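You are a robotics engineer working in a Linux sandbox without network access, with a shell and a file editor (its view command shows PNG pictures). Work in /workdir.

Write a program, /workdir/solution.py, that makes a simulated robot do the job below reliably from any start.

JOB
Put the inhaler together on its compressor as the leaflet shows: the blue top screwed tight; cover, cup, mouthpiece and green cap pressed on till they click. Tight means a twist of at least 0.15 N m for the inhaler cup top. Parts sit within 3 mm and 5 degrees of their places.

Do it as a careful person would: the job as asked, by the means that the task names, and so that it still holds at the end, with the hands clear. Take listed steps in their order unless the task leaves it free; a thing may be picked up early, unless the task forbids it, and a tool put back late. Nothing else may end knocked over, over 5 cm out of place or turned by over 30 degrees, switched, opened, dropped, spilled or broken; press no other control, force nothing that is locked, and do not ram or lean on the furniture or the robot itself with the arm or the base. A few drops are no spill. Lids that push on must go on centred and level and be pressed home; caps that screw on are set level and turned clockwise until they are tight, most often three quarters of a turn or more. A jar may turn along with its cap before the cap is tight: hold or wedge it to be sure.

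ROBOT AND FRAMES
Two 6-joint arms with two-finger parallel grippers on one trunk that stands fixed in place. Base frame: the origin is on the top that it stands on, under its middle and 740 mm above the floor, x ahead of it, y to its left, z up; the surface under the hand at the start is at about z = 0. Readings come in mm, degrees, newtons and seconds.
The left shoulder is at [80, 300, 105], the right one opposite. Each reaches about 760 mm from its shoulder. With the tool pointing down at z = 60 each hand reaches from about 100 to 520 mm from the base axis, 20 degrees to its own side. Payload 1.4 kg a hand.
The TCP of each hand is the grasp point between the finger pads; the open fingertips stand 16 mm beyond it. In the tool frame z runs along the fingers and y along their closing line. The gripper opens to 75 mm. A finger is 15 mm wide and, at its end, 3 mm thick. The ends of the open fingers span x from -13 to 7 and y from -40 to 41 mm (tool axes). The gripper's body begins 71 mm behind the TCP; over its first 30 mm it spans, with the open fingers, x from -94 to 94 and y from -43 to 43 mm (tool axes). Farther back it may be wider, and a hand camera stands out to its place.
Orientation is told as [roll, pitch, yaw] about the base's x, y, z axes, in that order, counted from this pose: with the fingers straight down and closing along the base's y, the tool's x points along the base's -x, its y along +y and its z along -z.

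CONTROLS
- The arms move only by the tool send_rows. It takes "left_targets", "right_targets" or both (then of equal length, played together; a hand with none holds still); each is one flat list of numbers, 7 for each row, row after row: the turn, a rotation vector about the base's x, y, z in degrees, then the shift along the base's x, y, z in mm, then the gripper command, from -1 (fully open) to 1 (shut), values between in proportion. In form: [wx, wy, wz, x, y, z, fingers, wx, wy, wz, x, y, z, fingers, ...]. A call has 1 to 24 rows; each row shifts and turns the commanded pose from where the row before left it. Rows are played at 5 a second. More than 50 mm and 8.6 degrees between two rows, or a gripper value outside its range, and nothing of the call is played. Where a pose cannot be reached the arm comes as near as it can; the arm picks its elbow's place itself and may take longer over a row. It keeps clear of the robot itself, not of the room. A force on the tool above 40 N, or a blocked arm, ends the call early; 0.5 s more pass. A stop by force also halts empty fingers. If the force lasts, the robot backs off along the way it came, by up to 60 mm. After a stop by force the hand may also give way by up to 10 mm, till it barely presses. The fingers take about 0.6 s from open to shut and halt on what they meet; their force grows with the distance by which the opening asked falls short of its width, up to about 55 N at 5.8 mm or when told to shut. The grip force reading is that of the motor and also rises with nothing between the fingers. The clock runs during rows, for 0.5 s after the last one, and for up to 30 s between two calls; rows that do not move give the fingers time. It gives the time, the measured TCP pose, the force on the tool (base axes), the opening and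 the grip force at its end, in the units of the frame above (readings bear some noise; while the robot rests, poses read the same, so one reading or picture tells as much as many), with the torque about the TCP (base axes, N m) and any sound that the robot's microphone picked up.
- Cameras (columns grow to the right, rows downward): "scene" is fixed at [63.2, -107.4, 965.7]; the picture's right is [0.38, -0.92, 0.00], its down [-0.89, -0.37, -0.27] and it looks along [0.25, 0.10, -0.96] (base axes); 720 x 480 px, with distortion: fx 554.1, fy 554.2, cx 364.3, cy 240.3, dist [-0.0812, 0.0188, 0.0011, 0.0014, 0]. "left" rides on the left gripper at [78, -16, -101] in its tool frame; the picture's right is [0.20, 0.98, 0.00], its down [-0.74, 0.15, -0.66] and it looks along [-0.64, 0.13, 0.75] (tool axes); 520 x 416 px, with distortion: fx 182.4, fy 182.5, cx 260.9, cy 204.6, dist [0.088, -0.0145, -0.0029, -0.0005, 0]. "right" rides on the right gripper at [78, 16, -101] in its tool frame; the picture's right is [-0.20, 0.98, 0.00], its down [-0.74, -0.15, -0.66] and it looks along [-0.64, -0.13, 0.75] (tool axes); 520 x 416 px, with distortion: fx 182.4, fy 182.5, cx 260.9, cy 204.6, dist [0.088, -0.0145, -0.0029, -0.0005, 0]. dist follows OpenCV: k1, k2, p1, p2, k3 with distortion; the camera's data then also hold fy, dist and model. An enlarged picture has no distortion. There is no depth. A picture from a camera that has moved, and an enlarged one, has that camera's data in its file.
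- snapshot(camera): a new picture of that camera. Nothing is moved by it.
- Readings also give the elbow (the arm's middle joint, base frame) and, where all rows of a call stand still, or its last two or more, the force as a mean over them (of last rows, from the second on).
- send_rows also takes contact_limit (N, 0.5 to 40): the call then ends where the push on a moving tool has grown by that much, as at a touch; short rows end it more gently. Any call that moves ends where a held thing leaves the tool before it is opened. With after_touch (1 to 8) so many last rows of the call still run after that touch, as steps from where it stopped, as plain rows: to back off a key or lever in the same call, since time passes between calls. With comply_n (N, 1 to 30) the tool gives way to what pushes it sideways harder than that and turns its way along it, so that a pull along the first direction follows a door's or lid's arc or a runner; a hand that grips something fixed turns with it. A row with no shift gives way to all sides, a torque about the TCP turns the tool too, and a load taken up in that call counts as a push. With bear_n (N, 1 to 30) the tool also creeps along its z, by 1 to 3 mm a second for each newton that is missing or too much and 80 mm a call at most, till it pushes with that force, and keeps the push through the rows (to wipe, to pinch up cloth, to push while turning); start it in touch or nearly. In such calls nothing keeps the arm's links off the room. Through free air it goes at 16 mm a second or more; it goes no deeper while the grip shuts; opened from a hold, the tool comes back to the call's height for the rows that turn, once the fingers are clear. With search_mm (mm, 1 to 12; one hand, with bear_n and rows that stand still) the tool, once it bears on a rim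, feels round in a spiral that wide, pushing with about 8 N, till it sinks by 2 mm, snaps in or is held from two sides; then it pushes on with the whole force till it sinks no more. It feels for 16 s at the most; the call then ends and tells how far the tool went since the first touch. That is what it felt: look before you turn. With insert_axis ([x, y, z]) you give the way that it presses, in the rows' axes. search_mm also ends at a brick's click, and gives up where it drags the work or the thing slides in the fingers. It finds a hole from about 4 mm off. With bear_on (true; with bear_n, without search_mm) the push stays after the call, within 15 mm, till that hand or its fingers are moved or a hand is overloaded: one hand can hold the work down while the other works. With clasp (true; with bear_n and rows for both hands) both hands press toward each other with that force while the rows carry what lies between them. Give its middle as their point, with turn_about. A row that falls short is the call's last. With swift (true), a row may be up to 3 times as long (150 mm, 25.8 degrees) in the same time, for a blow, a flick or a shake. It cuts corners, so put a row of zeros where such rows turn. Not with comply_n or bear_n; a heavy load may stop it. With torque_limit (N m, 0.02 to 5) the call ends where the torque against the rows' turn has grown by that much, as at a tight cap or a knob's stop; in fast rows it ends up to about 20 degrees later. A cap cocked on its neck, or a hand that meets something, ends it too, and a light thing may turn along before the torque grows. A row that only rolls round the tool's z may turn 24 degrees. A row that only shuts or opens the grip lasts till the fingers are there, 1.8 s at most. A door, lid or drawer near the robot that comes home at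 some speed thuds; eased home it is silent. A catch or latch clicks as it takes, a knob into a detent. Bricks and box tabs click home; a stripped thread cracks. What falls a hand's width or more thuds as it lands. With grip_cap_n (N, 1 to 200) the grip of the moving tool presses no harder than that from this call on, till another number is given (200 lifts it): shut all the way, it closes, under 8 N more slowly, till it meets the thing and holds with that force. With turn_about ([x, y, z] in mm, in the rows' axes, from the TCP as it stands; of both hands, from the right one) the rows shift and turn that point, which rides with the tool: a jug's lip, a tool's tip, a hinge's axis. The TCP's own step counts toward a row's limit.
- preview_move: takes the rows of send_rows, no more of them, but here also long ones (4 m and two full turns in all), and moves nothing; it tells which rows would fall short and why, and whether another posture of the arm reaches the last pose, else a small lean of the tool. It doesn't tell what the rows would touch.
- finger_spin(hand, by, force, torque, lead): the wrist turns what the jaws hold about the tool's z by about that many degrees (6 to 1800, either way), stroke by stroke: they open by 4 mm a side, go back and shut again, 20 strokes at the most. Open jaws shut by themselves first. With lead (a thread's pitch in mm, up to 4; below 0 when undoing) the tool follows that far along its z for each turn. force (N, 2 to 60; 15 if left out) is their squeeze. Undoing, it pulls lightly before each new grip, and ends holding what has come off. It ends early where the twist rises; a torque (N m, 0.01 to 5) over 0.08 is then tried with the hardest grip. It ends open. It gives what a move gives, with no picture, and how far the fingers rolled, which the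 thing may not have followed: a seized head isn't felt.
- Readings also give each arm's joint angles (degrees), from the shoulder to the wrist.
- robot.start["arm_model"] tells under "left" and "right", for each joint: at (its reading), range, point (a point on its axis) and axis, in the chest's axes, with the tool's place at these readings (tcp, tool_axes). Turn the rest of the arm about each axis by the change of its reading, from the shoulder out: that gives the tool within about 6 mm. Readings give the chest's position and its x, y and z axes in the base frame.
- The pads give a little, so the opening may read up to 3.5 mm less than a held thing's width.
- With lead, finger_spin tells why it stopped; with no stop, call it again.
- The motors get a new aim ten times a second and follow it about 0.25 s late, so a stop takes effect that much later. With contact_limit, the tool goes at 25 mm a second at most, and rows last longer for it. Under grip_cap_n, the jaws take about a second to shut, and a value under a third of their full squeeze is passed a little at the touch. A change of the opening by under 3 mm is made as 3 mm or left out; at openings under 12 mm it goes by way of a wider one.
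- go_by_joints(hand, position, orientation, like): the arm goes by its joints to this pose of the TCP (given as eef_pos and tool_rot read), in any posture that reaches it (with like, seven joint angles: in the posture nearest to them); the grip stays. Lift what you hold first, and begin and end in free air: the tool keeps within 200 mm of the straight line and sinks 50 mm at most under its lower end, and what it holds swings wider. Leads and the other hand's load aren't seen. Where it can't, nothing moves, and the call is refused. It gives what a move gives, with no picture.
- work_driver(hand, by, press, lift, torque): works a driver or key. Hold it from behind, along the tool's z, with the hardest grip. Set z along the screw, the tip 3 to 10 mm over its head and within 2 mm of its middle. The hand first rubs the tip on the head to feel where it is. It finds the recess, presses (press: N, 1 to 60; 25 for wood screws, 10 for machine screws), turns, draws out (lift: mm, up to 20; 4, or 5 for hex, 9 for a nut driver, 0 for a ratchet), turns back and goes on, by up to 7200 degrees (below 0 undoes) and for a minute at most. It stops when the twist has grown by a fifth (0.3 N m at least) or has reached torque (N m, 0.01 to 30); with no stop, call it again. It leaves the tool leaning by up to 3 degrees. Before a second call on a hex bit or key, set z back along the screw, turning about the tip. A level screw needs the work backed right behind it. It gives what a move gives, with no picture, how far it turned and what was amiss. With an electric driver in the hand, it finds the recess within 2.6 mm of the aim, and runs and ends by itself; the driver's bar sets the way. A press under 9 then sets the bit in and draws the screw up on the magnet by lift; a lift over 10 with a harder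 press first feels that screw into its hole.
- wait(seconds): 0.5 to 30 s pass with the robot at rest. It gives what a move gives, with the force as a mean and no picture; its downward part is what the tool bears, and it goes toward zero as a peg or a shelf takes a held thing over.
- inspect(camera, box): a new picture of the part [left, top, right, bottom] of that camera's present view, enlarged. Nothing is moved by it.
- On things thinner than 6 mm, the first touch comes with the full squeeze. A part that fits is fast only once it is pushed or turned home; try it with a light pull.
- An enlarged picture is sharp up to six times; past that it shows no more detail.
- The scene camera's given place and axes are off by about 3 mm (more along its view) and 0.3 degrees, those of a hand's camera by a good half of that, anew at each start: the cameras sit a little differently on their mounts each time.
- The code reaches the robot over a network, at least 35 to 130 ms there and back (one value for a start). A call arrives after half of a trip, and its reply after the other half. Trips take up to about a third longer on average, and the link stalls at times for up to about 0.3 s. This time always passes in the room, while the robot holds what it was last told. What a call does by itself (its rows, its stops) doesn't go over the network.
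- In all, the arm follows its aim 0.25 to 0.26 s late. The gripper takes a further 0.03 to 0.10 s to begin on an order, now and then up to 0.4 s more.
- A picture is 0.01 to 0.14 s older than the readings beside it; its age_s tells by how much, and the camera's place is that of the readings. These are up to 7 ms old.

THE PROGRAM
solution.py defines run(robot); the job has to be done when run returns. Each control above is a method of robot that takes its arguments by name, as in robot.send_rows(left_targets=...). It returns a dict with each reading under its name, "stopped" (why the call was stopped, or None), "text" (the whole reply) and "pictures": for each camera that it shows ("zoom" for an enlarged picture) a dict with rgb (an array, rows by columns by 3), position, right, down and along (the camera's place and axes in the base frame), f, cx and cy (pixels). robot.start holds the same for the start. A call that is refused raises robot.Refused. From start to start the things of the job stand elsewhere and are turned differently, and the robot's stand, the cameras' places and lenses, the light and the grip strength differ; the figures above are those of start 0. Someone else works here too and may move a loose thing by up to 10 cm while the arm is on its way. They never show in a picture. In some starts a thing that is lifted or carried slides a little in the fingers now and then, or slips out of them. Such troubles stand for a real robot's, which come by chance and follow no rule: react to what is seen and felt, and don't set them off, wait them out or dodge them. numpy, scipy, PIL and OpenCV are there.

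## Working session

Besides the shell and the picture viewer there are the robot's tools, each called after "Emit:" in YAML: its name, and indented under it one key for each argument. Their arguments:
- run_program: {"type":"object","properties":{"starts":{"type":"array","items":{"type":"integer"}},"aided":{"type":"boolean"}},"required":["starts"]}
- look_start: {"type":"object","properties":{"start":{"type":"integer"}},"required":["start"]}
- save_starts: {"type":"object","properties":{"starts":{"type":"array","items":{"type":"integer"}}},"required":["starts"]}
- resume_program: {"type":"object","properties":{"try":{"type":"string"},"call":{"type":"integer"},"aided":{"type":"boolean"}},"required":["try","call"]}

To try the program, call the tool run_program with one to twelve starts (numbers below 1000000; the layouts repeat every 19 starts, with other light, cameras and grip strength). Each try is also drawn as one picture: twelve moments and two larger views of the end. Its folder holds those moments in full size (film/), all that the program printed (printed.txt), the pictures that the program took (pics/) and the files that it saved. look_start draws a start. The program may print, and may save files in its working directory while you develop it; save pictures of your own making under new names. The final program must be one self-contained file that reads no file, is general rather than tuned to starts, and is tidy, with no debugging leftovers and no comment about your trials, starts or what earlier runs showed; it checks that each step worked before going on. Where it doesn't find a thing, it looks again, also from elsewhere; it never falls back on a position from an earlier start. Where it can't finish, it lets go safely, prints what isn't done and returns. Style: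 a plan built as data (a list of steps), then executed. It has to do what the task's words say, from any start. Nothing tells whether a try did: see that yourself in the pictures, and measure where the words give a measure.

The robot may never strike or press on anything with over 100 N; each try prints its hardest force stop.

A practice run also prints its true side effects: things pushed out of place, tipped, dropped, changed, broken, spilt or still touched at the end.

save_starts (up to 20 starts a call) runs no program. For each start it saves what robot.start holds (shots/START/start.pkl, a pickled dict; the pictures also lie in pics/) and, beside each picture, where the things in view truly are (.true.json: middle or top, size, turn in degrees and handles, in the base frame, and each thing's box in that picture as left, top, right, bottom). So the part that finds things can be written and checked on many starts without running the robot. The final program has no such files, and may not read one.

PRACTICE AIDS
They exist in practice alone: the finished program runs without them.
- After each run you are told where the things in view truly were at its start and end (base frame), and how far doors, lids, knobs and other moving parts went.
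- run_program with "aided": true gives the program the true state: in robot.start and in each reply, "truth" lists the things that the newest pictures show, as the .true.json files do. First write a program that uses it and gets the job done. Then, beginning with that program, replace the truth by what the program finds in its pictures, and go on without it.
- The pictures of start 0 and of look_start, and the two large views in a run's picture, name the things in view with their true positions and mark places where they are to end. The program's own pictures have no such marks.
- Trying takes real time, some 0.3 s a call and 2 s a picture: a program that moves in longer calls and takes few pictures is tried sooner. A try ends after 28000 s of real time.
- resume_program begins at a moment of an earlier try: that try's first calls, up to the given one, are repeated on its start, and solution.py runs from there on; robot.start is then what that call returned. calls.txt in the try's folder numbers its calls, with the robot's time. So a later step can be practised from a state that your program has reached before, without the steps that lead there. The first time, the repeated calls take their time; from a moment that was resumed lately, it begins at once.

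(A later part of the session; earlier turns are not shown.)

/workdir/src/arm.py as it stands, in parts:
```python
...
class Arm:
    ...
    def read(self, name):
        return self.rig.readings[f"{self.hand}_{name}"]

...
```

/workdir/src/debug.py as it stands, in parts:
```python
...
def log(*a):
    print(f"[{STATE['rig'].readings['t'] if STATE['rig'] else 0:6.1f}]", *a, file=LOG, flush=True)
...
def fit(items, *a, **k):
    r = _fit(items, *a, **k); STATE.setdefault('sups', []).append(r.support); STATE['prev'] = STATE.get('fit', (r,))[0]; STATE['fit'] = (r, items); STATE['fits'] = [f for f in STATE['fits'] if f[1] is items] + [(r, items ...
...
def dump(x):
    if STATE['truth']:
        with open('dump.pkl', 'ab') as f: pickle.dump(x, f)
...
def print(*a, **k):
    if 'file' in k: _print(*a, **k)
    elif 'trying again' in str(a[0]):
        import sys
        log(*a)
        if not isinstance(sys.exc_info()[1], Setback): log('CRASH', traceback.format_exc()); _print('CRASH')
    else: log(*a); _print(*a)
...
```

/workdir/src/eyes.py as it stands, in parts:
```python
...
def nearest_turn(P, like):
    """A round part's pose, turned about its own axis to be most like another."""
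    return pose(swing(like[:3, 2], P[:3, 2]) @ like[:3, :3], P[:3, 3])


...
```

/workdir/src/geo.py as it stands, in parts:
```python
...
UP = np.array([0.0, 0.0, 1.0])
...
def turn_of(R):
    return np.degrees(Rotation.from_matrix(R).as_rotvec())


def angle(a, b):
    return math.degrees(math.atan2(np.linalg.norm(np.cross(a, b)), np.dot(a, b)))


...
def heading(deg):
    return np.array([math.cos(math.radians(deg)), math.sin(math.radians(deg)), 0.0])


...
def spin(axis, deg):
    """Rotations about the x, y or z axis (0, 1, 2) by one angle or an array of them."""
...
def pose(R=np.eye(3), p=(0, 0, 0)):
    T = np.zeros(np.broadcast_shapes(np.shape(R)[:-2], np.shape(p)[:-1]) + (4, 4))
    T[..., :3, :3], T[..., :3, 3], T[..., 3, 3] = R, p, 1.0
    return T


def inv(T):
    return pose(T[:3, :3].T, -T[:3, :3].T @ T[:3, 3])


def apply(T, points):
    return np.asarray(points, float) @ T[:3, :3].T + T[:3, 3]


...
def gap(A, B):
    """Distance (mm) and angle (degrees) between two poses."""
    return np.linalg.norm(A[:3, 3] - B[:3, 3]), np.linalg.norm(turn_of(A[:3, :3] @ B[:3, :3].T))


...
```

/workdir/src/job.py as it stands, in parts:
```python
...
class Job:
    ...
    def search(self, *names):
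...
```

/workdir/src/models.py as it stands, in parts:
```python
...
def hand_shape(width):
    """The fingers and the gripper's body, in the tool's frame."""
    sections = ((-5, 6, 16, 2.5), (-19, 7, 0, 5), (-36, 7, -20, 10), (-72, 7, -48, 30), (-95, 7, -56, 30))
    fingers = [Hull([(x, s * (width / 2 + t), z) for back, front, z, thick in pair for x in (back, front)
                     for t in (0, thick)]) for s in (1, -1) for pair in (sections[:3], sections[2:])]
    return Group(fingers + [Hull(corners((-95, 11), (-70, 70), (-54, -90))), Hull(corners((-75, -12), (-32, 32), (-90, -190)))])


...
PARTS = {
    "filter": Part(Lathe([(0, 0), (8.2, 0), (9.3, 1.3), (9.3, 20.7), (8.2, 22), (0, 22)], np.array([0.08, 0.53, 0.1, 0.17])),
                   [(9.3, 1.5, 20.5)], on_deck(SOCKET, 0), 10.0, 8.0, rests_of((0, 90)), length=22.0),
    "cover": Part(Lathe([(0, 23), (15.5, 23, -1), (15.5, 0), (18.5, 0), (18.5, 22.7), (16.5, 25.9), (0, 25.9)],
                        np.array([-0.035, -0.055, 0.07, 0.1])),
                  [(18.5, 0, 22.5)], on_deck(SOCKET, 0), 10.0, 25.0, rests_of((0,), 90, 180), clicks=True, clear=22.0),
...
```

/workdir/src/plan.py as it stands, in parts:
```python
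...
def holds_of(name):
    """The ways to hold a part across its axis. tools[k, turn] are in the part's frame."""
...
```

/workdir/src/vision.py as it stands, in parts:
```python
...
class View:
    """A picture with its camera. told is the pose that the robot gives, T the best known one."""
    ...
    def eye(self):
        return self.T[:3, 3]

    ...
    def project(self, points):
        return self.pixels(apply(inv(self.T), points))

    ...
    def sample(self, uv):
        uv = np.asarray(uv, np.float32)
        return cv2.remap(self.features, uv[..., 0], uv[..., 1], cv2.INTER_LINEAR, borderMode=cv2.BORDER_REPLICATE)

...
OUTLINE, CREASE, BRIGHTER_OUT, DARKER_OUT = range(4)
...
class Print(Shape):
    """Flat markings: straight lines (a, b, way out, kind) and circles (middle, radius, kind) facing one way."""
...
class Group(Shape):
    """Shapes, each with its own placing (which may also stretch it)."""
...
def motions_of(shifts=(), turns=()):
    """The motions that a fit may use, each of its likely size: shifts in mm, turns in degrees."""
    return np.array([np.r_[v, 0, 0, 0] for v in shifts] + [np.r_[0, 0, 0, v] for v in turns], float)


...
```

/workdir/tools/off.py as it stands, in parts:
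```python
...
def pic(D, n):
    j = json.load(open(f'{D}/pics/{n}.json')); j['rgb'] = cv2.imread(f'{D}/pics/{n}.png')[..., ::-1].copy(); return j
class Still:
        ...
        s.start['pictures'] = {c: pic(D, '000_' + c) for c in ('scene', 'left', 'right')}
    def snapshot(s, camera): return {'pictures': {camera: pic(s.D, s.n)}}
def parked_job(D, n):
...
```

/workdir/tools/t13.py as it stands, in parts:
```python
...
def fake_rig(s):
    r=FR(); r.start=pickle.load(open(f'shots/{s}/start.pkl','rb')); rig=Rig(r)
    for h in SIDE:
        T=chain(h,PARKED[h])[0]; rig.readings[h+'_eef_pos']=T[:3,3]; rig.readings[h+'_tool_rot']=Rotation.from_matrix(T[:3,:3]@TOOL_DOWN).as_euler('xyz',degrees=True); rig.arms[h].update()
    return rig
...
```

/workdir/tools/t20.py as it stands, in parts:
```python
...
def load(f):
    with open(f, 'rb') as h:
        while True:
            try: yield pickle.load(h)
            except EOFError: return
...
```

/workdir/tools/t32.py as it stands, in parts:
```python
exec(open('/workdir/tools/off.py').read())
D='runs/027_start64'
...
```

View /tmp/m.png

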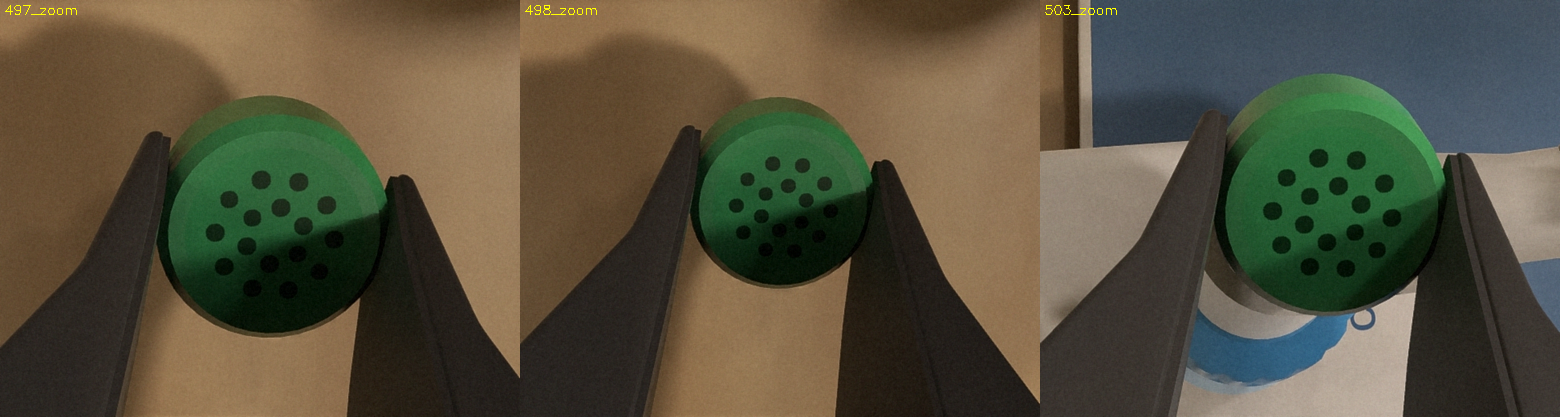

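```bash
cd /workdir; python - <<'E'
import re,glob,numpy as np
n=0
for f in sorted(glob.glob('runs/0[12]*/log.txt')):
    if f[5:8]<'016' or '027_start64' in f: continue
    L=open(f).read().splitlines()
    for i,l in enumerate(L):
        m=re.search(r'grip (\w+) sup (\S+) n \d+ \[(.*?)\] \[(.*?)\] op (\S+)',l)
        if m:
            n+=1
            d=np.array(m[3].split(),float); r=np.array(m[4].split(),float)
            if np.linalg.norm(d)>4.5 or np.linalg.norm(r)>6:
                nx=next((x for x in L[i:i+14] if ' ERR ' in x),'')
                print(f[5:16],l[:8],m[1],m[2],d,r,'|',nx[nx.find('ERR'):] if nx else '', nx[nx.find('tilt'):][:9])
    for l in L:
        if ' lost ' in l: print('   LOST',f[5:16],l[:140])
print(n)
E
```

```text
016_start21 [ 319.9] cone 0.62 [ 3.9 -2.5 -2.8] [ 2.3  6.1 -1.5] |  
016_start21 [ 452.3] cone 0.64 [ 5.4 -0.4 -7.2] [ 0.2 10.9 -0.2] |  
016_start21 [ 494.4] cone 0.64 [ 3.3  0.6 -8.3] [-0.4 10.4  1.2] |  
016_start38 [ 328.6] cone 0.55 [-3.8  1.4  3. ] [-0.4 -3.1  0.2] |  
018_start22 [ 474.6] cone 0.57/0.57 [-3.2  0.2  3.7] [ 0.2 -4.8 -0.2] | ERR 0.5 0.2 -1.4 truetilt 5 tilt 2.1 
018_start22 [1039.2] mouthpiece 0.56/0.55 [0.4 0.1 1.6] [-4.7 14.5  1.6] |  
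   LOST 018_start22 [ 363.2]   lost cup op 0.0 want 37.8 ov108 cup true [247.0, 38.0, 27.0] yaw 136.0 tilt 90 z [1.0, 53.0]
   LOST 018_start22 [1165.3]   lost mouthpiece op 0.0 want 28.9 ov277 mouthpiece true [406.0, 45.0, 171.0] yaw 43.0 tilt 16 z [139.0, 203.0]
018_start23 [ 350.9] top 0.25/0.36 [-2.2  0.9 -4.1] [ 0.2  1.2 -0.2] | ERR 0.2 0.3 -0.8 truetilt 2 tilt 1.6 
018_start24 [ 191.0] cup 0.39/0.40 [-2.3  0.6  7. ] [-0.1  5.8  0.2] |  
018_start24 [ 301.1] cone 0.57/0.58 [-0.4 -1.4  4.5] [ 2.2 -2.7 -1.2] | ERR 0.8 -0.1 -1.7 truetilt 3 tilt 0.6 
   LOST 018_start24 [ 196.9]   lost cup op 0.0 want 37.8 ov057 cup true [155.0, -94.0, 19.0] yaw 8.0 tilt 90 z [-6.0, 44.0]
   LOST 018_start24 [ 380.8]   lost top op 0.0 want 22.7 ov106 top true [365.0, -229.0, 29.0] yaw -87.0 tilt 0 z [8.0, 50.0]
018_start26 [1458.7] mouthpiece 0.46/0.45 [ 2.3  0.7 -0.7] [-5.8  1.6  2.5] |  
018_start38 [ 316.4] cone 0.56/0.55 [-3.3  1.7  3.7] [-0.4 -3.4  0.1] | ERR 1.4 0.3 -2.4 truetilt 4 tilt 1.3 
018_start38 [ 373.5] top 0.12/0.42 [ 7.4 -0.7  7. ] [ 0.7  0.2 -0.6] | ERR 0.8 -0.9 -0.6 truetilt 2 tilt 2.0 
019_start22 [ 142.9] cover 0.58/0.58 [ 3.1 -0.2 -2.2] [ 0.3  9.9 -0.2] |  
022_start22 [ 255.6] cup 0.20/0.35 [-17.5   0.3  21.3] [  0.1 -30.1  -0.1] | ERR -0.9 0.7 -0.7 truetilt 34 tilt 30.1
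   LOST 022_start22 [ 298.5]   lost cup op 0.0 want 37.8 ov061 cup true [313.0, 77.0, 27.0] yaw 119.0 tilt 90 z [4.0, 51.0]
022_start26 [ 718.7] mouthpiece 0.15/0.40 [ 0.7 -2.7  2.5] [  1.5 -24.5   1.2] |  
   LOST 022_start26 [ 351.3]   lost top op 27.5 want 22.7 ov090 top true [409.0, -239.0, 29.0] yaw -66.0 tilt 0 z [8.0, 50.0]
   LOST 022_start26 [ 920.6]   lost mouthpiece op 0.0 want 28.9 ov128 mouthpiece true [264.0, -59.0, 20.0] yaw -102.0 tilt 90 z [2.0, 38.0]
022_start30 [1016.4] mouthpiece 0.32/0.32 [ 2.4  4.2 -1.8] [-2.4  2.3 -0.6] | ERR -24.0 22.4 0.1 truetilt 1 trueyaw -40.0 tilt 1.0 
022_start38 [ 383.9] cone 0.57/0.56 [-2.9  1.6  4. ] [ 0.  -3.2 -0.1] | ERR 2.0 -0.2 -2.6 truetilt 4 tilt 1.3 
023_start22 [ 299.4] cone 0.59/0.60 [-1.7  2.5  3.5] [-1.2 -3.7  0.5] | ERR 2.5 0.1 -2.6 truetilt 3 tilt 0.9 
   LOST 023_start26 [ 304.3]   lost top op 25.8 want 22.7 ov089 top true [411.0, -242.0, 29.0] yaw -51.0 tilt 0 z [8.0, 50.0]
023_start30 [ 855.1] mouthpiece 0.47/0.46 [ 0.8 -0.1 -3.1] [1.  7.3 1.3] |  
023_start33 [ 408.1] top 0.41/0.43 [4.  0.2 3.6] [-0.1  0.4  0.1] | ERR 0.8 0.4 -1.6 truetilt 0 tilt 1.0 
023_start34 [ 150.6] filter 0.58/0.55 [ 0.6  0.2 -5. ] [-0.1 15.2  0.7] | ERR 4.2 0.7 -0.6 truetilt 165 tilt 14.8
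023_start34 [ 195.6] filter 0.72/0.72 [-2.8  1.6  5. ] [-0.2 -0.6 -0.2] | ERR 1.1 0.2 -1.6 truetilt 179 tilt 0.6 
023_start36 [ 298.7] cone 0.26/0.30 [ 7.9 -0.9  0.2] [ 1.3  2.5 -0.8] | ERR -2.4 -1.1 1.0 truetilt 8 tilt 3.2 
023_start36 [ 311.6] cone 0.57/0.57 [-2.7  0.4  4.9] [ 2.9 -5.2 -1.4] | ERR 0.0 1.0 -0.8 truetilt 4 tilt 5.6 
   LOST 023_start36 [ 824.7]   lost mouthpiece op 0.0 want 28.9 ov156 mouthpiece true [325.0, -177.0, 21.0] yaw -156.0 tilt 90 z [2.0, 39.0]
023_start37 [ 319.7] cone 0.55/0.54 [-1.6 -2.8  4.8] [ 0.8 -2.6 -0.3] |  
023_start37 [ 806.6] cone 0.47/0.46 [-3.2 -2.   6.5] [ 0.8 -5.6 -0.2] |  
023_start44 [ 228.3] cup 0.30/0.36 [5.2 0.5 4.9] [-0.2 12.1 -0.2] | ERR -1.6 0.1 2.1 truetilt 13 tilt 11.1
023_start44 [ 886.1] mouthpiece 0.34/0.57 [-0.7 -0.1  3.5] [ -1.4 -16.9   4.1] | ERR -0.4 -0.9 0.6 truetilt 19 trueyaw 131.0 tilt 18.3
023_start44 [1185.4] cap 0.64/0.64 [-1.2  1.3  4.2] [-0.9 -0.8 -0.5] | ERR -0.1 1.9 -6.4 truetilt 2 tilt 1.5 
   LOST 023_start44 [ 839.1]   lost mouthpiece op 0.0 want 28.9 ov150 mouthpiece true [445.0, 44.0, 20.0] yaw -148.0 tilt 90 z [2.0, 38.0]
024_start31 [ 361.6] cone 0.58/0.60/0.60 [ 6.   0.1 -4.8] [-0.2  9.6  0.2] | ERR 1.4 -0.0 -2.8 truetilt 13 tilt 9.1 
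024_start31 [ 394.5] cone 0.66/0.67/0.67 [ 4.3  0.1 -4.8] [-0.1  8.1  0.1] | ERR 1.7 0.3 -1.4 truetilt 12 tilt 7.8 
024_start32 [ 824.1] mouthpiece 0.45/0.45/0.45 [-0.5 -0.5 -1.4] [-2.1  6.5 -1.4] |  
024_start35 [ 664.9] mouthpiece 0.13/0.14/MULTI0.57 [ 2.8 -0.6  1.4] [ -2.  -29.4  -0.1] | ERR 0.4 0.3 0.7 truetilt 5 trueyaw 135.0 tilt 4.6 
024_start36 [  58.1] filter 0.33/0.37/MULTI0.38 [2.3 0.9 0.8] [-1.  6. -0.] | ERR 0.4 1.2 -1.3 truetilt 1 tilt 5.8 
024_start40 [ 376.1] cone 0.58/0.58/0.58 [-2.  -1.7  4. ] [-0.4 -2.6  1.2] | ERR 1.9 0.2 -1.1 truetilt 2 tilt 0.9 
024_start40 [ 810.4] mouthpiece 0.34/0.33/MULTI0.42 [ 1.2 -3.4 -0. ] [ 5.4  0.7 -3.9] | ERR -0.3 -0.4 0.5 truetilt 1 trueyaw 1.0 tilt 0.8 
024_start40 [ 823.0] mouthpiece 0.43/0.44/0.44 [ 0.2 -0.4 -0.5] [-3.6  0.4  5.6] | ERR -0.3 -0.4 0.5 truetilt 1 trueyaw 1.0 tilt 0.8 
024_start47 [ 229.3] cup 0.50/0.51/0.51 [ 3.1 -0.4  4.7] [ 0.  -2.5  0.1] | ERR -0.0 -0.4 -0.9 truetilt 2 tilt 2.1 
024_start48 [ 969.5] mouthpiece 0.52/0.52/0.52 [ 0.4 -1.   0.8] [-3.1  1.3 -5. ] |  
024_start57 [1210.8] cone 0.53/0.57/0.57 [ 6.6 -0.1 -5.4] [ 0.  11.3 -0. ] | ERR 1.0 0.3 -2.4 truetilt 15 tilt 11.0
   LOST 024_start57 [1040.7]   lost cup op 26.6 want 37.8 ov151 cup true [291.0, -97.0, 27.0] yaw 15.0 tilt 89 z [3.0, 51.0]
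026_start25 [ 101.2] filter 0.71/0.71/0.71 [-2.2  0.4 -1.1] [ -0.3 -12.2  -0.2] | ERR 0.3 -0.1 -1.0 truetilt 12 tilt 12.0
026_start25 [1290.9] cap 0.58/0.56/0.58 [-3.2  0.9  4.6] [-0.1 -0.3 -0. ] | ERR 0.4 1.5 -6.0 truetilt 2 tilt 0.9 
026_start32 [ 841.5] mouthpiece 0.16/0.43/0.43 [-2.8  3.1 25.9] [ -5.1 -23.8   1.6] | ERR -5.0 0.5 0.3 truetilt 1 trueyaw -10.0 tilt 2.0 
   LOST 026_start32 [ 794.2]   lost mouthpiece op 0.0 want 22.0 ov132 mouthpiece true [255.0, -178.0, 20.0] yaw -138.0 tilt 90 z [2.0, 38.0]
026_start36 [ 303.1] cone 0.58/0.57/0.58 [-0.1  1.2  4.4] [ 0.2 -2.3 -0.7] | ERR 2.6 0.9 -2.0 truetilt 3 tilt 1.2 
026_start52 [ 325.3] cone 0.58/0.59/0.59 [-2.7  0.6  4.5] [-0.9 -3.2  0.5] | ERR 1.0 0.0 -2.2 truetilt 4 tilt 1.3 
026_start53 [1123.8] cap 0.46/0.50/0.50 [ 0.8 -0.2 -2.8] [ 0.7 12.9 -1.4] | ERR -1.5 -0.1 -0.0 truetilt 13 tilt 12.8
026_start53 [1141.7] cap 0.47/0.58/0.58 [-5.  -0.6  6.1] [ 0.4 -4.2 -0.7] | ERR 5.5 1.1 1.6 truetilt 1 tilt 3.9 
   LOST 026_start59 [ 472.3]   lost top op 25.9 want 22.7 ov149 top true [430.0, -142.0, 29.0] yaw 23.0 tilt 0 z [8.0, 50.0]
027_start19 [ 454.0] cone 0.57/0.60/0.60 [ 4.9 -0.1 -6.3] [ 0.1 10.1 -0.2] | ERR 2.6 -0.9 -1.9 truetilt 14 tilt 10.1
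027_start19 [1005.7] cap 0.37/0.50/0.50 [-6.4  0.3  3. ] [  0.3 -13.6   0.2] | ERR 3.0 0.3 -8.3 truetilt 13 tilt 1.1 
027_start38 [ 830.3] mouthpiece 0.52/0.51/0.52 [ 0.9  0.7 -4.5] [-0.7  4.8 -0.2] |  
027_start59 [ 790.2] mouthpiece 0.48/0.56/0.56 [-7.3  0.4 16.3] [  1.2 -21.9   1.1] | ERR -0.4 -0.9 0.7 truetilt 22 trueyaw 13.0 tilt 21.5
027_start61 [ 270.9] cup 0.51/0.50/0.51 [-3.1  2.1  2.5] [-0.5 -2.8  0.4] | ERR 1.7 0.3 0.3 truetilt 1 tilt 3.8 
027_start61 [ 887.7] mouthpiece 0.62/0.63/0.63 [0.6 1.8 0.2] [-5.1  3.  -3.5] |  
027_start67 [ 794.4] mouthpiece 0.60/0.61/0.61 [0.6 3.1 4. ] [-2.5  0.4 -2.3] |  
027_start73 [ 730.5] mouthpiece 0.69/0.68/0.69 [-0.1  0.2 -0.6] [ 1.3 -7.9 -1.3] | ERR -0.7 0.6 0.7 truetilt 1 trueyaw 147.0 tilt 0.9 
027_start73 [ 975.6] mouthpiece 0.58/0.58/0.58 [ 3.1  1.3 -0.6] [-6.5 -1.3  0.2] |  
027_start75 [ 287.8] cone 0.60/0.59/0.60 [-2.1  0.2  4.5] [-1.  -2.3  1.1] | ERR 1.6 -0.3 -2.6 truetilt 3 tilt 0.6 
2904
```

```bash
cd /workdir; cat > tools/t33.py <<'E'
# dataset of cap-in-grip close pictures -> /tmp/capset.pkl
exec(open('/workdir/tools/off.py').read())
out=[]
for D in sorted(glob.glob('runs/02[3-7]_start*')):
    s=int(D.split('start')[1])
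    if not os.path.exists(f'{D}/log.txt') or not os.path.exists(f'{D}/pics'): continue
    calls=[l.split() for l in open(D+'/calls.txt')]
    pc=[c for c in calls if len(c)>3 and c[3] in('inspect','snapshot')]
    fs=sorted((f[:-4] for f in os.listdir(D+'/pics') if f.endswith('png') and not f.startswith('000')),key=lambda f:int(f.split('_')[0]))
    if len(pc)!=len(fs): print('skip',D,len(pc),len(fs)); continue
    L=open(D+'/log.txt').read().splitlines(); plan=None; first=True
    for i,l in enumerate(L):
        m=re.search(r'plan cap (\w+) .* w (\S+) alpha (\d+) h (\S+)',l)
        if m and (plan is None or int(m[3])%10==0 and ' atpick' in ' '.join(L[i:i+8])): plan=(m[1],int(m[3]),float(m[4])); k=0
        m=re.search(r'\[ *([\d.]+)\]   grip cap sup (\S+) n \d+ \[(.*?)\] \[(.*?)\] op (\S+)',l)
        if m and plan:
            t=float(m[1]); cand=[(c,f) for c,f in zip(pc,fs) if t-0.2<float(c[1])<t+2.0 and c[3]=='inspect']
            if not cand: continue
            nx=next((x for x in L[i:i+5] if ' ERR ' in x),'')
            k+=1
            if k<=3: out.append(dict(D=D,t=t,pic=cand[0][1],plan=plan,op=float(m[5]),k=k,sup=m[2],d=m[3],r=m[4],seat=nx[nx.find('tilt'):] if nx else ''))
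pickle.dump(out,open('/tmp/capset.pkl','wb')); print(len(out), len({o['D'] for o in out}))
for s in (0,12,64):
    st=pickle.load(open(f'shots/{s}/start.pkl','rb'))
    class R:
        class Refused(Exception): pass
        start=st
    j=Job(R()); print(j.eyes.mounts['left'][:3].ravel(), j.eyes.mounts['right'][:3,3])
E
python tools/t33.py
```

```text
134 40
[   0.2    -0.74   -0.64   78.08    0.98    0.15    0.13  -15.4    -0.     -0.66    0.75 -101.7 ] [  77.17   16.37 -101.7 ]
[   0.2    -0.74   -0.64   76.68    0.98    0.15    0.13  -16.15   -0.     -0.66    0.75 -101.38] [  77.58   15.66 -101.9 ]
[   0.2    -0.74   -0.64   76.65    0.98    0.15    0.13  -16.09    0.     -0.66    0.75 -101.67] [  77.55   15.57 -101.97]
```

```bash
cd /workdir; cat > tools/t34.py <<'E'
exec(open('/workdir/tools/off.py').read())
S=pickle.load(open('/tmp/capset.pkl','rb'))
st=pickle.load(open('shots/12/start.pkl','rb'))
class R:
    class Refused(Exception): pass
    start=st
job=Job(R()); part=PARTS['cap']; H=holds_of('cap')
al=np.array([angle(T[0,:3,2],-UP) for T in H.tools]); x,y,z=np.eye(3)
def vw(o):
    v=View(pic(o['D'],o['pic'])); v.T=job.eyes.mounts[o['plan'][0]].copy(); v.screens=[(hand_shape(o['op']),np.eye(4))]; return v
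def nominal(o):
    ks=[k for k in range(len(al)) if abs(al[k]-o['plan'][1])<1 and abs(H.tools[k,0,2,3]-o['plan'][2])<0.6]
    return [inv(H.tools[k,0]) for k in ks]
def tried(view,P,slide,shape=part.shape,more=()):
    turns=[x*1.2,y*5*slide,z*1.2,*more]
    r=fit([(view,shape,P,1.0)],motions_of([x*2.2*slide,y*1.2,z*2.2*slide],turns),np.zeros(3))
    return r._replace(move=r.move@P)
if __name__=='__main__':
  ims=[]
  for o in S:
    if o['k']!=2 or not nominal(o): continue
    v=vw(o); r=max((tried(v,G,1.0) for G in nominal(o)),key=lambda r:r.support); T=r.move
    n=240; g=(np.indices((n,n)).transpose(1,2,0)[...,::-1]-n/2+.5)/8
    P=apply(T,np.dstack([g,np.full((n,n),13.2)])); im=v.sample(v.project(P))[...,0]
    d=cv2.morphologyEx(im,cv2.MORPH_BLACKHAT,cv2.getStructuringElement(cv2.MORPH_ELLIPSE,(29,29)))
    m=np.uint8((d>0.5*np.percentile(d[np.linalg.norm(g,axis=2)<11],97))&(np.linalg.norm(g,axis=2)<12))
    k,lab,stats,cen=cv2.connectedComponentsWithStats(m); ok=stats[:,4]>100; ok[0]=False
    c=(cen[ok]-n/2+.5)/8; rr=np.linalg.norm(c-c.mean(0),axis=1) if ok.any() else np.zeros(0)
    view_ang=angle(v.eye-apply(T,UP*13),T[:3,2])
    print(o['D'][5:],o['plan'],f"sup {r.support:.2f} ang {view_ang:.0f} holes {ok.sum()}", (f"mid {c.mean(0)} rout {rr[rr>6].mean():.2f} rin {rr[rr<6].mean():.2f} rh {np.sqrt(stats[ok,4].mean()/np.pi)/8:.2f}" if ok.sum()==16 else ''), o['seat'])
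E
python tools/t34.py
```

```text
023_start22 ('right', 30, 18.0) sup 0.53 ang 67 holes 13  tilt 0.8  ERR 1.3 0.6 -1.2 truetilt 1
023_start26 ('left', 20, 19.0) sup 0.39 ang 20 holes 14  
023_start26 ('left', 30, 18.0) sup 0.63 ang 65 holes 15  tilt 0.3  ERR -0.7 0.2 0.1 truetilt 1
023_start30 ('left', 40, 18.0) sup 0.57 ang 76 holes 14  tilt 1.7  ERR 1.2 0.1 -0.0 truetilt 1
023_start32 ('left', 30, 18.0) sup 0.59 ang 66 holes 15  tilt 1.9  ERR 0.9 0.4 -0.6 truetilt 1
023_start33 ('right', 30, 18.0) sup 0.60 ang 66 holes 17  tilt 0.9  ERR 1.8 0.8 -0.4 truetilt 2
023_start34 ('right', 50, 17.0) sup 0.52 ang 86 holes 7  tilt 0.2  ERR -1.5 0.4 0.6 truetilt 1
023_start36 ('left', 0, 18.0) sup 0.60 ang 37 holes 17  
023_start36 ('left', 30, 18.0) sup 0.56 ang 66 holes 16 mid [0.16 0.04] rout 7.44 rin 3.72 rh 1.08 tilt 0.7  ERR 0.6 -0.3 0.0 truetilt 0
023_start39 ('left', 40, 18.0) sup 0.51 ang 76 holes 15  tilt 1.7  ERR 0.5 -0.5 0.0 truetilt 1
023_start44 ('left', 30, 18.0) sup 0.48 ang 7 holes 16 mid [-0.07  0.01] rout 7.32 rin 3.66 rh 1.15 tilt 1.5  ERR -0.1 1.9 -6.4 truetilt 2
024_start31 ('right', 60, 15.0) sup 0.73 ang 95 holes 9  tilt 0.7  ERR 0.2 -1.3 0.2 truetilt 2
024_start35 ('left', 40, 17.0) sup 0.51 ang 76 holes 19  tilt 2.0  ERR 1.7 -0.3 0.1 truetilt 2
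024_start37 ('right', 40, 17.0) sup 0.51 ang 77 holes 10  tilt 0.2  ERR 1.8 -0.2 -0.3 truetilt 1
024_start40 ('left', 30, 18.0) sup 0.62 ang 66 holes 17  tilt 0.4  ERR 1.1 0.0 -0.4 truetilt 1
024_start42 ('left', 30, 17.0) sup 0.59 ang 66 holes 16 mid [0.17 0.07] rout 7.44 rin 3.73 rh 1.09 tilt 0.3  ERR 0.8 0.8 -0.4 truetilt 1
024_start43 ('left', 0, 18.0) sup 0.63 ang 35 holes 16 mid [0.06 0.  ] rout 7.37 rin 3.68 rh 1.12 
024_start43 ('left', 30, 18.0) sup 0.67 ang 65 holes 16 mid [0.17 0.06] rout 7.41 rin 3.71 rh 1.08 tilt 0.7  ERR 0.7 0.3 -1.0 truetilt 1
024_start46 ('right', 30, 18.0) sup 0.64 ang 66 holes 14  tilt 0.2  ERR 0.7 0.5 -0.4 truetilt 1
024_start47 ('left', 50, 17.0) sup 0.45 ang 85 holes 14  
024_start47 ('left', 30, 18.0) sup 0.52 ang 66 holes 15  tilt 0.6  ERR 0.5 -0.6 -0.9 truetilt 1
024_start48 ('left', 0, 18.0) sup 0.56 ang 38 holes 16 mid [0.08 0.02] rout 7.39 rin 3.69 rh 1.11 
024_start48 ('left', 40, 18.0) sup 0.61 ang 76 holes 9  tilt 0.3  ERR 1.1 0.4 0.3 truetilt 1
026_start25 ('left', 30, 18.0) sup 0.60 ang 9 holes 16 mid [ 0.54 -0.18] rout 7.59 rin 3.80 rh 1.19 tilt 0.9  ERR 0.4 1.5 -6.0 truetilt 2
026_start32 ('left', 0, 18.0) sup 0.66 ang 39 holes 16 mid [0.06 0.01] rout 7.37 rin 3.68 rh 1.09 
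026_start32 ('left', 30, 18.0) sup 0.60 ang 66 holes 17  tilt 0.6  ERR 0.0 -0.2 0.0 truetilt 0
026_start36 ('left', 0, 18.0) sup 0.62 ang 37 holes 16 mid [ 0.07 -0.  ] rout 7.38 rin 3.69 rh 1.09 
026_start36 ('left', 30, 18.0) sup 0.55 ang 66 holes 18  tilt 0.6  ERR 0.8 -1.0 -0.1 truetilt 0
026_start41 ('right', 30, 18.0) sup 0.52 ang 67 holes 12  tilt 0.8  ERR 1.9 -0.0 -0.6 truetilt 1
026_start49 ('left', 30, 18.0) sup 0.52 ang 66 holes 13  tilt 0.2  ERR -0.7 -0.2 -1.9 truetilt 0
026_start50 ('right', 60, 15.0) sup 0.65 ang 96 holes 10  tilt 0.7  ERR 1.6 0.1 0.3 truetilt 1
026_start52 ('right', 30, 18.0) sup 0.67 ang 66 holes 18  tilt 0.1  ERR -0.1 -0.1 -1.3 truetilt 1
026_start53 ('right', 50, 17.0) sup 0.55 ang 87 holes 8  tilt 0.6  ERR -0.8 -0.5 -0.2 truetilt 1
026_start57 ('left', 40, 18.0) sup 0.49 ang 77 holes 18  tilt 0.5  ERR 2.0 0.9 -0.2 truetilt 1
027_start19 ('left', 20, 18.0) sup 0.33 ang 18 holes 15  
027_start38 ('right', 40, 18.0) sup 0.54 ang 76 holes 15  tilt 0.8  ERR 0.5 1.0 -0.3 truetilt 1
027_start58 ('right', 40, 18.0) sup 0.58 ang 76 holes 18  tilt 0.7  ERR 0.0 0.2 -1.1 truetilt 1
027_start59 ('left', 30, 18.0) sup 0.68 ang 65 holes 18  tilt 0.2  ERR 0.7 0.7 -1.0 truetilt 1
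027_start61 ('left', 30, 18.0) sup 0.63 ang 65 holes 16 mid [0.08 0.01] rout 7.40 rin 3.70 rh 1.09 tilt 1.5  ERR 1.4 0.9 0.5 truetilt 0
027_start62 ('left', 0, 18.0) sup 0.67 ang 36 holes 16 mid [0.04 0.  ] rout 7.37 rin 3.69 rh 1.15 
027_start62 ('left', 30, 18.0) sup 0.69 ang 67 holes 16 mid [0.13 0.03] rout 7.42 rin 3.72 rh 1.13 tilt 1.0  ERR -0.4 1.2 -0.1 truetilt 1
027_start64 ('left', 20, 19.0) sup 0.42 ang 20 holes 16 mid [0.16 0.05] rout 7.42 rin 3.72 rh 1.14 tilt 5.5  ERR 2.8 -0.9 -10.8 truetilt 31
027_start65 ('right', 40, 18.0) sup 0.52 ang 76 holes 8  tilt 1.3  ERR -0.1 -0.5 0.1 truetilt 2
027_start66 ('left', 30, 18.0) sup 0.61 ang 66 holes 16 mid [ 0.41 -0.08] rout 7.78 rin 3.73 rh 1.15 tilt 0.8  ERR -0.0 -0.1 -1.5 truetilt 1
027_start67 ('left', 40, 18.0) sup 0.57 ang 76 holes 12  tilt 0.8  ERR 0.8 1.4 -0.4 truetilt 1
027_start73 ('left', 40, 18.0) sup 0.50 ang 76 holes 19  tilt 1.6  ERR 2.4 0.9 -0.2 truetilt 1
027_start75 ('right', 40, 17.0) sup 0.53 ang 76 holes 11  tilt 0.5  ERR 0.7 0.8 -0.4 truetilt 1
```

```bash
cd /workdir; cat > tools/t35.py <<'E'
exec(open('/workdir/tools/t34.py').read().split("if __name__")[0])
import time
dots=Print(UP,circles=[(heading(a)*7.37+UP*13.2,1.12,BRIGHTER_OUT) for a in range(0,360,36)])
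marked=Group([part.shape,dots],part.shape.colour)
def tried2(v,P,slide):
    r=max((tried(v,P@pose(spin(2,a)),slide,marked,[P[:3,2]*5]) for a in (0,12,24)),key=lambda r:r.support)
    return r._replace(move=nearest_turn(r.move,P))
def show(r,G): return f"{r.support:.2f} n {r.count:3.0f} {np.round(apply(r.move,part.shape.centre)-apply(G,part.shape.centre),1)} {np.round(turn_of(r.move[:3,:3]@G[:3,:3].T),0)}"
for o in S:
    if not nominal(o): continue
    v=vw(o); r,G=max(((tried(v,G,1.0),G) for G in nominal(o)),key=lambda r:r[0].support-0.02*gap(r[0].move,r[1])[0]-0.01*gap(r[0].move,r[1])[1])
    ang=angle(v.eye-apply(G,UP*13),G[:3,2])
    if ang>30 and (o['k']!=2 or hash(o['t'])%3): continue
    t=time.time(); a=tried2(v,G,1.0); b=tried2(v,G,3.0); dt=time.time()-t
    print(o['D'][5:],o['k'],f'ang {ang:.0f} old',show(r,G),'| new',show(a,G),'|',show(b,G),f'{dt:.1f}s',o['seat'][9:])
E
python tools/t35.py
```

```text
023_start26 1 ang 17 old 0.34 n 104 [-1.3  0.7  2.2] [0. 3. 0.] | new 0.59 n 203 [-1.   0.6  1.6] [0. 3. 0.] | 0.58 n 203 [-1.   0.6  1.6] [1. 3. 0.] 0.3s 
023_start26 2 ang 17 old 0.39 n 105 [-1.4  0.7  2.3] [0. 3. 0.] | new 0.61 n 203 [-1.1  0.6  1.7] [1. 3. 0.] | 0.61 n 204 [-1.1  0.7  1.8] [0. 3. 0.] 0.3s 
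023_start26 2 ang 66 old 0.63 n  78 [-3.8  0.5  1.9] [-0. -1.  0.] | new 0.71 n 176 [-3.9  0.6  1.9] [-0. -2.  0.] | 0.71 n 177 [-4.   0.6  2.1] [-0. -2.  0.] 0.2s  ERR -0.7 0.2 0.1 truetilt 1
023_start30 2 ang 76 old 0.57 n  97 [-1.8 -2.1  0.1] [-0.  0.  0.] | new 0.48 n 195 [-1.9 -2.1  0.3] [-0. -0.  0.] | 0.42 n 197 [-2.  -2.1  0.4] [-1. -0.  0.] 0.2s  ERR 1.2 0.1 -0.0 truetilt 1
023_start34 2 ang 86 old 0.52 n  95 [-0.1 -0.7 -2.1] [ 0.  0. -0.] | new 0.54 n  96 [-0.1 -0.8 -2.1] [ 0.  0. -0.] | 0.54 n  96 [ 0.  -0.7 -2.3] [ 0.  0. -0.] 0.2s  ERR -1.5 0.4 0.6 truetilt 1
023_start36 2 ang 66 old 0.56 n  99 [-1.9  2.6  0.7] [ 0. -0. -0.] | new 0.67 n 199 [-1.9  2.6  0.6] [ 0. -0. -0.] | 0.67 n 199 [-1.9  2.6  0.6] [ 0. -0. -0.] 0.3s  ERR 0.6 -0.3 0.0 truetilt 0
023_start44 1 ang 9 old 0.42 n  84 [-5.4 -0.4  2.7] [-1. -2. -0.] | new 0.68 n 183 [-5.4 -0.4  2.7] [-1. -3. -0.] | 0.66 n 183 [-5.6 -0.4  2.9] [-0. -2. -0.] 0.3s 
023_start44 2 ang 9 old 0.48 n  84 [-5.3 -0.5  2.4] [-1. -3. -0.] | new 0.70 n 184 [-5.4 -0.5  2.4] [-0. -4. -0.] | 0.70 n 184 [-5.5 -0.5  2.5] [-0. -4. -0.] 0.3s  ERR -0.1 1.9 -6.4 truetilt 2
023_start44 3 ang 9 old 0.51 n  84 [-5.3 -0.5  2.3] [-1. -3. -0.] | new 0.70 n 184 [-5.4 -0.5  2.4] [-0. -4. -0.] | 0.70 n 183 [-5.5 -0.4  2.7] [-1. -3. -0.] 0.3s  ERR -0.7 1.3 -6.0 truetilt 3
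024_start31 2 ang 96 old 0.73 n 127 [ 1.9 -1.   1.7] [0. 1. 0.] | new 0.74 n 127 [ 1.9 -1.1  1.7] [-0.  1.  0.] | 0.75 n 126 [ 1.9 -1.1  1.8] [-0.  1.  0.] 0.2s  ERR 0.2 -1.3 0.2 truetilt 2
024_start35 2 ang 76 old 0.51 n  87 [-0.9  0.9  0.6] [ 0.  0. -0.] | new 0.40 n 186 [-1.   0.9  0.7] [ 0. -0. -0.] | 0.39 n 184 [-1.   0.9  0.8] [ 0. -0. -0.] 0.2s  ERR 1.7 -0.3 0.1 truetilt 2
024_start43 2 ang 66 old 0.67 n  92 [-0.3 -0.3 -0.7] [-0. -1.  0.] | new 0.77 n 191 [-0.3 -0.3 -0.8] [-0. -1.  0.] | 0.77 n 191 [-0.3 -0.3 -0.8] [-0. -1.  0.] 0.2s  ERR 0.7 0.3 -1.0 truetilt 1
024_start48 2 ang 76 old 0.61 n  94 [ 1.5 -0.1 -0.5] [ 0.  1. -0.] | new 0.50 n 193 [ 1.4 -0.1 -0.4] [ 0.  0. -0.] | 0.50 n 192 [ 1.4 -0.1 -0.4] [ 0.  0. -0.] 0.2s  ERR 1.1 0.4 0.3 truetilt 1
026_start25 1 ang 9 old 0.58 n  81 [-3.9  0.6  3.8] [-0. -0. -0.] | new 0.67 n 184 [-1.9 -0.1  0.1] [-1. -0. -1.] | 0.67 n 184 [-1.9 -0.1  0.2] [-1. -0. -1.] 0.2s 
026_start25 2 ang 9 old 0.60 n  79 [-3.9  0.5  3.8] [-1.  0. -0.] | new 0.68 n 184 [-1.9 -0.1  0.2] [-1. -0. -1.] | 0.67 n 184 [-2.  -0.1  0.2] [-1. -0. -1.] 0.2s  ERR 0.4 1.5 -6.0 truetilt 2
026_start25 3 ang 9 old 0.58 n  81 [-3.8  0.5  3.8] [-1.  0. -0.] | new 0.64 n 186 [-1.4 -0.3 -0.2] [0. 1. 0.] | 0.68 n 184 [-2.  -0.1  0.2] [-1. -0. -1.] 0.2s  ERR 0.2 1.7 -6.0 truetilt 1
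026_start36 2 ang 66 old 0.55 n 107 [-3.9  2.7  0.4] [-0. -1.  0.] | new 0.68 n 208 [-3.8  2.7  0.3] [-0. -1.  0.] | 0.67 n 208 [-3.9  2.7  0.4] [-0. -1.  0.] 0.2s  ERR 0.8 -1.0 -0.1 truetilt 0
026_start49 2 ang 66 old 0.52 n 110 [-0.5 -1.2 -1.1] [ 0. -0. -0.] | new 0.45 n 209 [-0.5 -1.2 -1.1] [ 0. -0. -0.] | 0.45 n 208 [-0.5 -1.2 -1.1] [ 0. -0. -0.] 0.2s  ERR -0.7 -0.2 -1.9 truetilt 0
026_start50 2 ang 96 old 0.65 n 119 [ 1.2 -1.5 -0.4] [ 0. -0. -0.] | new 0.66 n 119 [ 1.3 -1.5 -0.5] [ 0. -0. -0.] | 0.66 n 113 [ 2.1 -1.3 -1.9] [ 0. -0. -0.] 0.2s  ERR 1.6 0.1 0.3 truetilt 1
026_start53 2 ang 86 old 0.55 n  86 [-0.3  0.1 -2.8] [-1.  1.  1.] | new 0.56 n  86 [-0.4  0.1 -2.8] [-1.  1.  1.] | 0.60 n  80 [-0.2  0.1 -3.1] [-1.  1.  1.] 0.2s  ERR -0.8 -0.5 -0.2 truetilt 1
027_start19 1 ang 17 old 0.44 n 106 [-2.6  1.3  1.8] [-1.  0. -0.] | new 0.63 n 206 [-2.1  1.2  1. ] [-0.  1. -0.] | 0.63 n 206 [-2.2  1.2  1. ] [-0.  1. -0.] 0.3s 
027_start19 2 ang 17 old 0.33 n 106 [-2.5  1.3  1.7] [-0.  1. -0.] | new 0.58 n 206 [-2.1  1.2  0.9] [-0.  1. -0.] | 0.58 n 206 [-2.1  1.2  1. ] [-0.  1. -0.] 0.3s 
027_start19 3 ang 17 old 0.45 n 105 [-2.7  1.3  1.8] [-0.  0. -0.] | new 0.66 n 205 [-2.2  1.2  0.8] [-0.  0. -0.] | 0.66 n 205 [-2.2  1.2  0.9] [-0.  0. -0.] 0.3s  ERR 3.0 0.3 -8.3 truetilt 13
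027_start59 2 ang 66 old 0.68 n 105 [-2.4 -1.1  2. ] [ 1. -1. -1.] | new 0.77 n 205 [-2.4 -1.2  1.9] [ 1. -1. -1.] | 0.77 n 205 [-2.4 -1.1  2. ] [ 1. -1. -1.] 0.2s  ERR 0.7 0.7 -1.0 truetilt 1
027_start62 2 ang 66 old 0.69 n  81 [-1.5  0.3 -1.1] [-0.  0.  0.] | new 0.78 n 182 [-1.5  0.3 -1.2] [-0. -0.  0.] | 0.77 n 182 [-1.5  0.3 -1.2] [-0. -0.  0.] 0.2s  ERR -0.4 1.2 -0.1 truetilt 1
027_start64 1 ang 17 old 0.32 n 117 [-2.1  2.3  1.1] [0. 2. 0.] | new 0.56 n 216 [-1.8  2.2  0.5] [1. 2. 0.] | 0.56 n 215 [-1.8  2.2  0.5] [1. 2. 0.] 0.3s 
027_start64 2 ang 17 old 0.42 n 115 [-2.2  2.3  1.1] [0. 2. 0.] | new 0.63 n 221 [-1.8  2.2  0.5] [1. 2. 0.] | 0.62 n 221 [-1.8  2.2  0.5] [1. 2. 0.] 0.3s  ERR 2.8 -0.9 -10.8 truetilt 31
027_start64 3 ang 17 old 0.43 n 115 [-1.9  2.2  1.2] [0. 2. 0.] | new 0.62 n 214 [-1.6  2.2  0.6] [0. 2. 0.] | 0.62 n 215 [-1.6  2.2  0.7] [0. 2. 0.] 0.3s  ERR 3.3 -0.9 -10.7 truetilt 35
027_start65 2 ang 76 old 0.52 n 103 [0.9 0.6 0.6] [ 0.  1. -0.] | new 0.47 n 202 [0.8 0.6 0.7] [ 0.  0. -0.] | 0.47 n 202 [0.8 0.6 0.7] [ 0.  0. -0.] 0.2s  ERR -0.1 -0.5 0.1 truetilt 2
027_start73 2 ang 76 old 0.50 n 100 [-1.7 -0.7  0.6] [ 1. -0. -0.] | new 0.51 n 199 [-1.8 -0.6  0.7] [ 0. -1. -0.] | 0.51 n 199 [-1.8 -0.6  0.7] [ 0. -1. -0.] 0.2s  ERR 2.4 0.9 -0.2 truetilt 1
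027_start75 2 ang 76 old 0.53 n  96 [ 0.3 -1.1  1.2] [0. 1. 0.] | new 0.48 n 199 [ 0.2 -1.2  1.4] [ 0.  0. -0.] | 0.48 n 198 [ 0.2 -1.2  1.5] [ 0.  0. -0.] 0.2s  ERR 0.7 0.8 -0.4 truetilt 1
```

```bash
cd /workdir; cp -r src src_bak_027; python - <<'E'
import re,glob,collections,numpy as np
st=collections.defaultdict(list)
for f in sorted(glob.glob('runs/02[3-7]_*/log.txt')):
    name=None
    for l in open(f):
        m=re.search(r'(?:plan|turn) (\w+) ',l)
        if m: name=m[1]
        m=re.search(r'push (\d+) \[(.*?)\]',l)
        if m: st[name].append((float(m[2].split()[2]),int(m[1]),f[5:16]))
for k,v in st.items(): print(k,len(v),[x for x in sorted(v) if x[2]!='027_start64'][:9])
E
grep -E "SETBACK|DROP|CRASH" runs/027_*/log.txt | grep -v start64 | grep -v "torque\|twist" | cut -c6-170
```

```text
cover 231 [(-6.0, 18, '023_start33'), (-6.0, 18, '026_start52'), (-4.6, 15, '023_start33'), (-4.6, 15, '026_start57'), (-4.4, 15, '026_start52'), (-4.4, 15, '027_start38'), (-3.9, 18, '024_start47'), (-3.6, 12, '026_start52'), (-3.6, 15, '023_start32')]
cup 234 [(-13.2, 18, '023_start34'), (-12.8, 18, '026_start53'), (-9.0, 18, '026_start52'), (-8.3, 18, '023_start26'), (-8.2, 15, '026_start53'), (-7.0, 15, '023_start34'), (-7.0, 15, '024_start42'), (-6.8, 15, '023_start33'), (-6.6, 15, '026_start52')]
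mouthpiece 250 [(-11.6, 24, '024_start32'), (-11.4, 27, '024_start32'), (-10.6, 21, '024_start32'), (-9.9, 18, '024_start32'), (-8.7, 15, '023_start39'), (-8.1, 15, '023_start44'), (-8.0, 15, '023_start30'), (-7.9, 21, '027_start73'), (-7.3, 18, '024_start35')]
cap 217 [(-13.6, 18, '027_start19'), (-11.5, 18, '026_start25'), (-11.2, 15, '027_start19'), (-11.0, 15, '023_start44'), (-9.7, 15, '026_start25'), (-9.2, 21, '027_start19'), (-8.9, 12, '023_start44'), (-8.6, 12, '026_start25'), (-7.8, 21, '026_start52')]
027_start19/log.txt:[ 454.0] SETBACK the cone has slid in the fingers
027_start19/log.txt:[1005.7] SETBACK the cap has slid in the fingers
027_start59/log.txt:[ 790.2] SETBACK the mouthpiece has slid in the fingers
027_start61/log.txt:[ 103.3] SETBACK the filter can't be lined up
027_start67/log.txt:[ 850.5] SETBACK the compressor isn't where it was
027_start73/log.txt:[ 807.8] SETBACK the compressor isn't where it was
```

```bash
cd /workdir; for f in runs/02[67]_*/log.txt; do echo -n "${f:5:11} "; grep "onseat mouthpiece" $f | sed -E 's/.*onseat mouthpiece ([0-9.a-z]+) .* yaw (-?[0-9.]+) [0-9]+s.*trueyaw (\S+) topyaw (\S+).*/\2|\3|\4/' | tail -7 | cut -c1-22 | tr '\n' ' '; echo; done
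```

```text
026_start25 32.6|33.0|-157.0 33.2|33.0|-157.0 1.7|1.0|-157.0 1.0|1.0|-157.0 -4.0|-4.0|-157.0 -0.7|-1.0|-157.0 -0.8|-1.0|-157.0 
026_start32 [ 808.5] onseat mouthp 48.5|49.0|45.0 47.5|49.0|45.0 -1.6|1.0|45.0 -0.8|3.0|46.0 0.5|3.0|46.0 1.2|3.0|45.0 
026_start36 -0.2|0.0|-94.0 -0.2|0.0|-94.0 -0.3|0.0|-94.0 -1.1|-1.0|-94.0 -1.1|-1.0|-94.0 
026_start41 127.2|127.0|-40.0 38.4|38.0|-40.0 38.5|38.0|-40.0 37.6|38.0|-40.0 0.1|0.0|-40.0 -1.3|-2.0|-40.0 -1.3|-2.0|-40.0 
026_start49 29.3|29.0|-88.0 29.0|29.0|-88.0 5.2|5.0|-88.0 0.6|0.0|-88.0 0.9|0.0|-88.0 0.3|0.0|-88.0 
026_start50 75.1|75.0|-80.0 75.0|75.0|-80.0 0.8|1.0|-80.0 -0.3|0.0|-80.0 -0.3|0.0|-80.0 
026_start52 -15.5|-15.0|-127.0 -15.1|-15.0|-127.0 -5.4|-5.0|-126.0 -0.3|0.0|-126.0 -0.4|0.0|-126.0 -0.4|0.0|-126.0 
026_start53 0.7|0.0|99.0 0.6|0.0|99.0 0.4|0.0|99.0 -1.3|-1.0|99.0 -1.2|-1.0|99.0 
026_start57 104.7|105.0|158.0 64.1|65.0|158.0 63.9|65.0|158.0 64.3|65.0|158.0 -0.5|1.0|158.0 0.5|1.0|158.0 0.6|1.0|158.0 
026_start59 
027_start19 165.1|166.0|133.0 121.3|122.0|133.0 121.3|123.0|133.0 122.1|123.0|133.0 0.7|3.0|133.0 0.9|3.0|133.0 2.9|3.0|133.0 
027_start38 89.8|90.0|157.0 46.7|47.0|157.0 46.4|47.0|157.0 45.9|47.0|157.0 0.4|1.0|157.0 0.6|1.0|157.0 0.9|1.0|157.0 
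027_start58 0.9|1.0|125.0 0.9|1.0|125.0 0.9|1.0|125.0 0.9|1.0|125.0 0.7|1.0|125.0 
027_start59 45.1|45.0|-22.0 44.8|45.0|-22.0 0.5|1.0|-22.0 0.9|1.0|-22.0 0.4|1.0|-22.0 
027_start61 36.6|37.0|147.0 36.5|37.0|147.0 36.8|37.0|147.0 1.4|1.0|147.0 0.8|0.0|147.0 0.7|0.0|147.0 0.5|0.0|147.0 
027_start62 90.4|91.0|35.0 46.5|47.0|35.0 46.2|47.0|35.0 46.2|47.0|35.0 0.6|1.0|35.0 0.4|1.0|35.0 0.5|1.0|35.0 
027_start64 -15.3|-15.0|117.0 -15.1|-15.0|117.0 -0.1|0.0|117.0 -0.2|0.0|117.0 -0.3|0.0|117.0 
027_start65 -14.9|-15.0|22.0 -15.3|-15.0|22.0 -0.9|-1.0|23.0 -0.9|0.0|22.0 -1.0|0.0|23.0 
027_start66 -0.6|-1.0|113.0 -0.2|-1.0|113.0 0.0|-1.0|113.0 4.5|4.0|113.0 2.7|2.0|113.0 1.1|0.0|113.0 1.2|0.0|113.0 
027_start67 120.4|119.0|108.0 21.4|21.0|108.0 21.4|21.0|108.0 22.1|21.0|108.0 0.9|0.0|108.0 0.9|0.0|108.0 0.8|0.0|108.0 
027_start73 37.2|37.0|-18.0 37.0|37.0|-18.0 38.1|37.0|-18.0 1.8|0.0|-18.0 0.6|-1.0|-18.0 -0.1|-2.0|-18.0 -0.2|-2.0|-18.0 
027_start75 13.5|14.0|-20.0 13.4|14.0|-20.0 0.8|1.0|-20.0 0.8|1.0|-20.0 0.6|1.0|-20.0 
```

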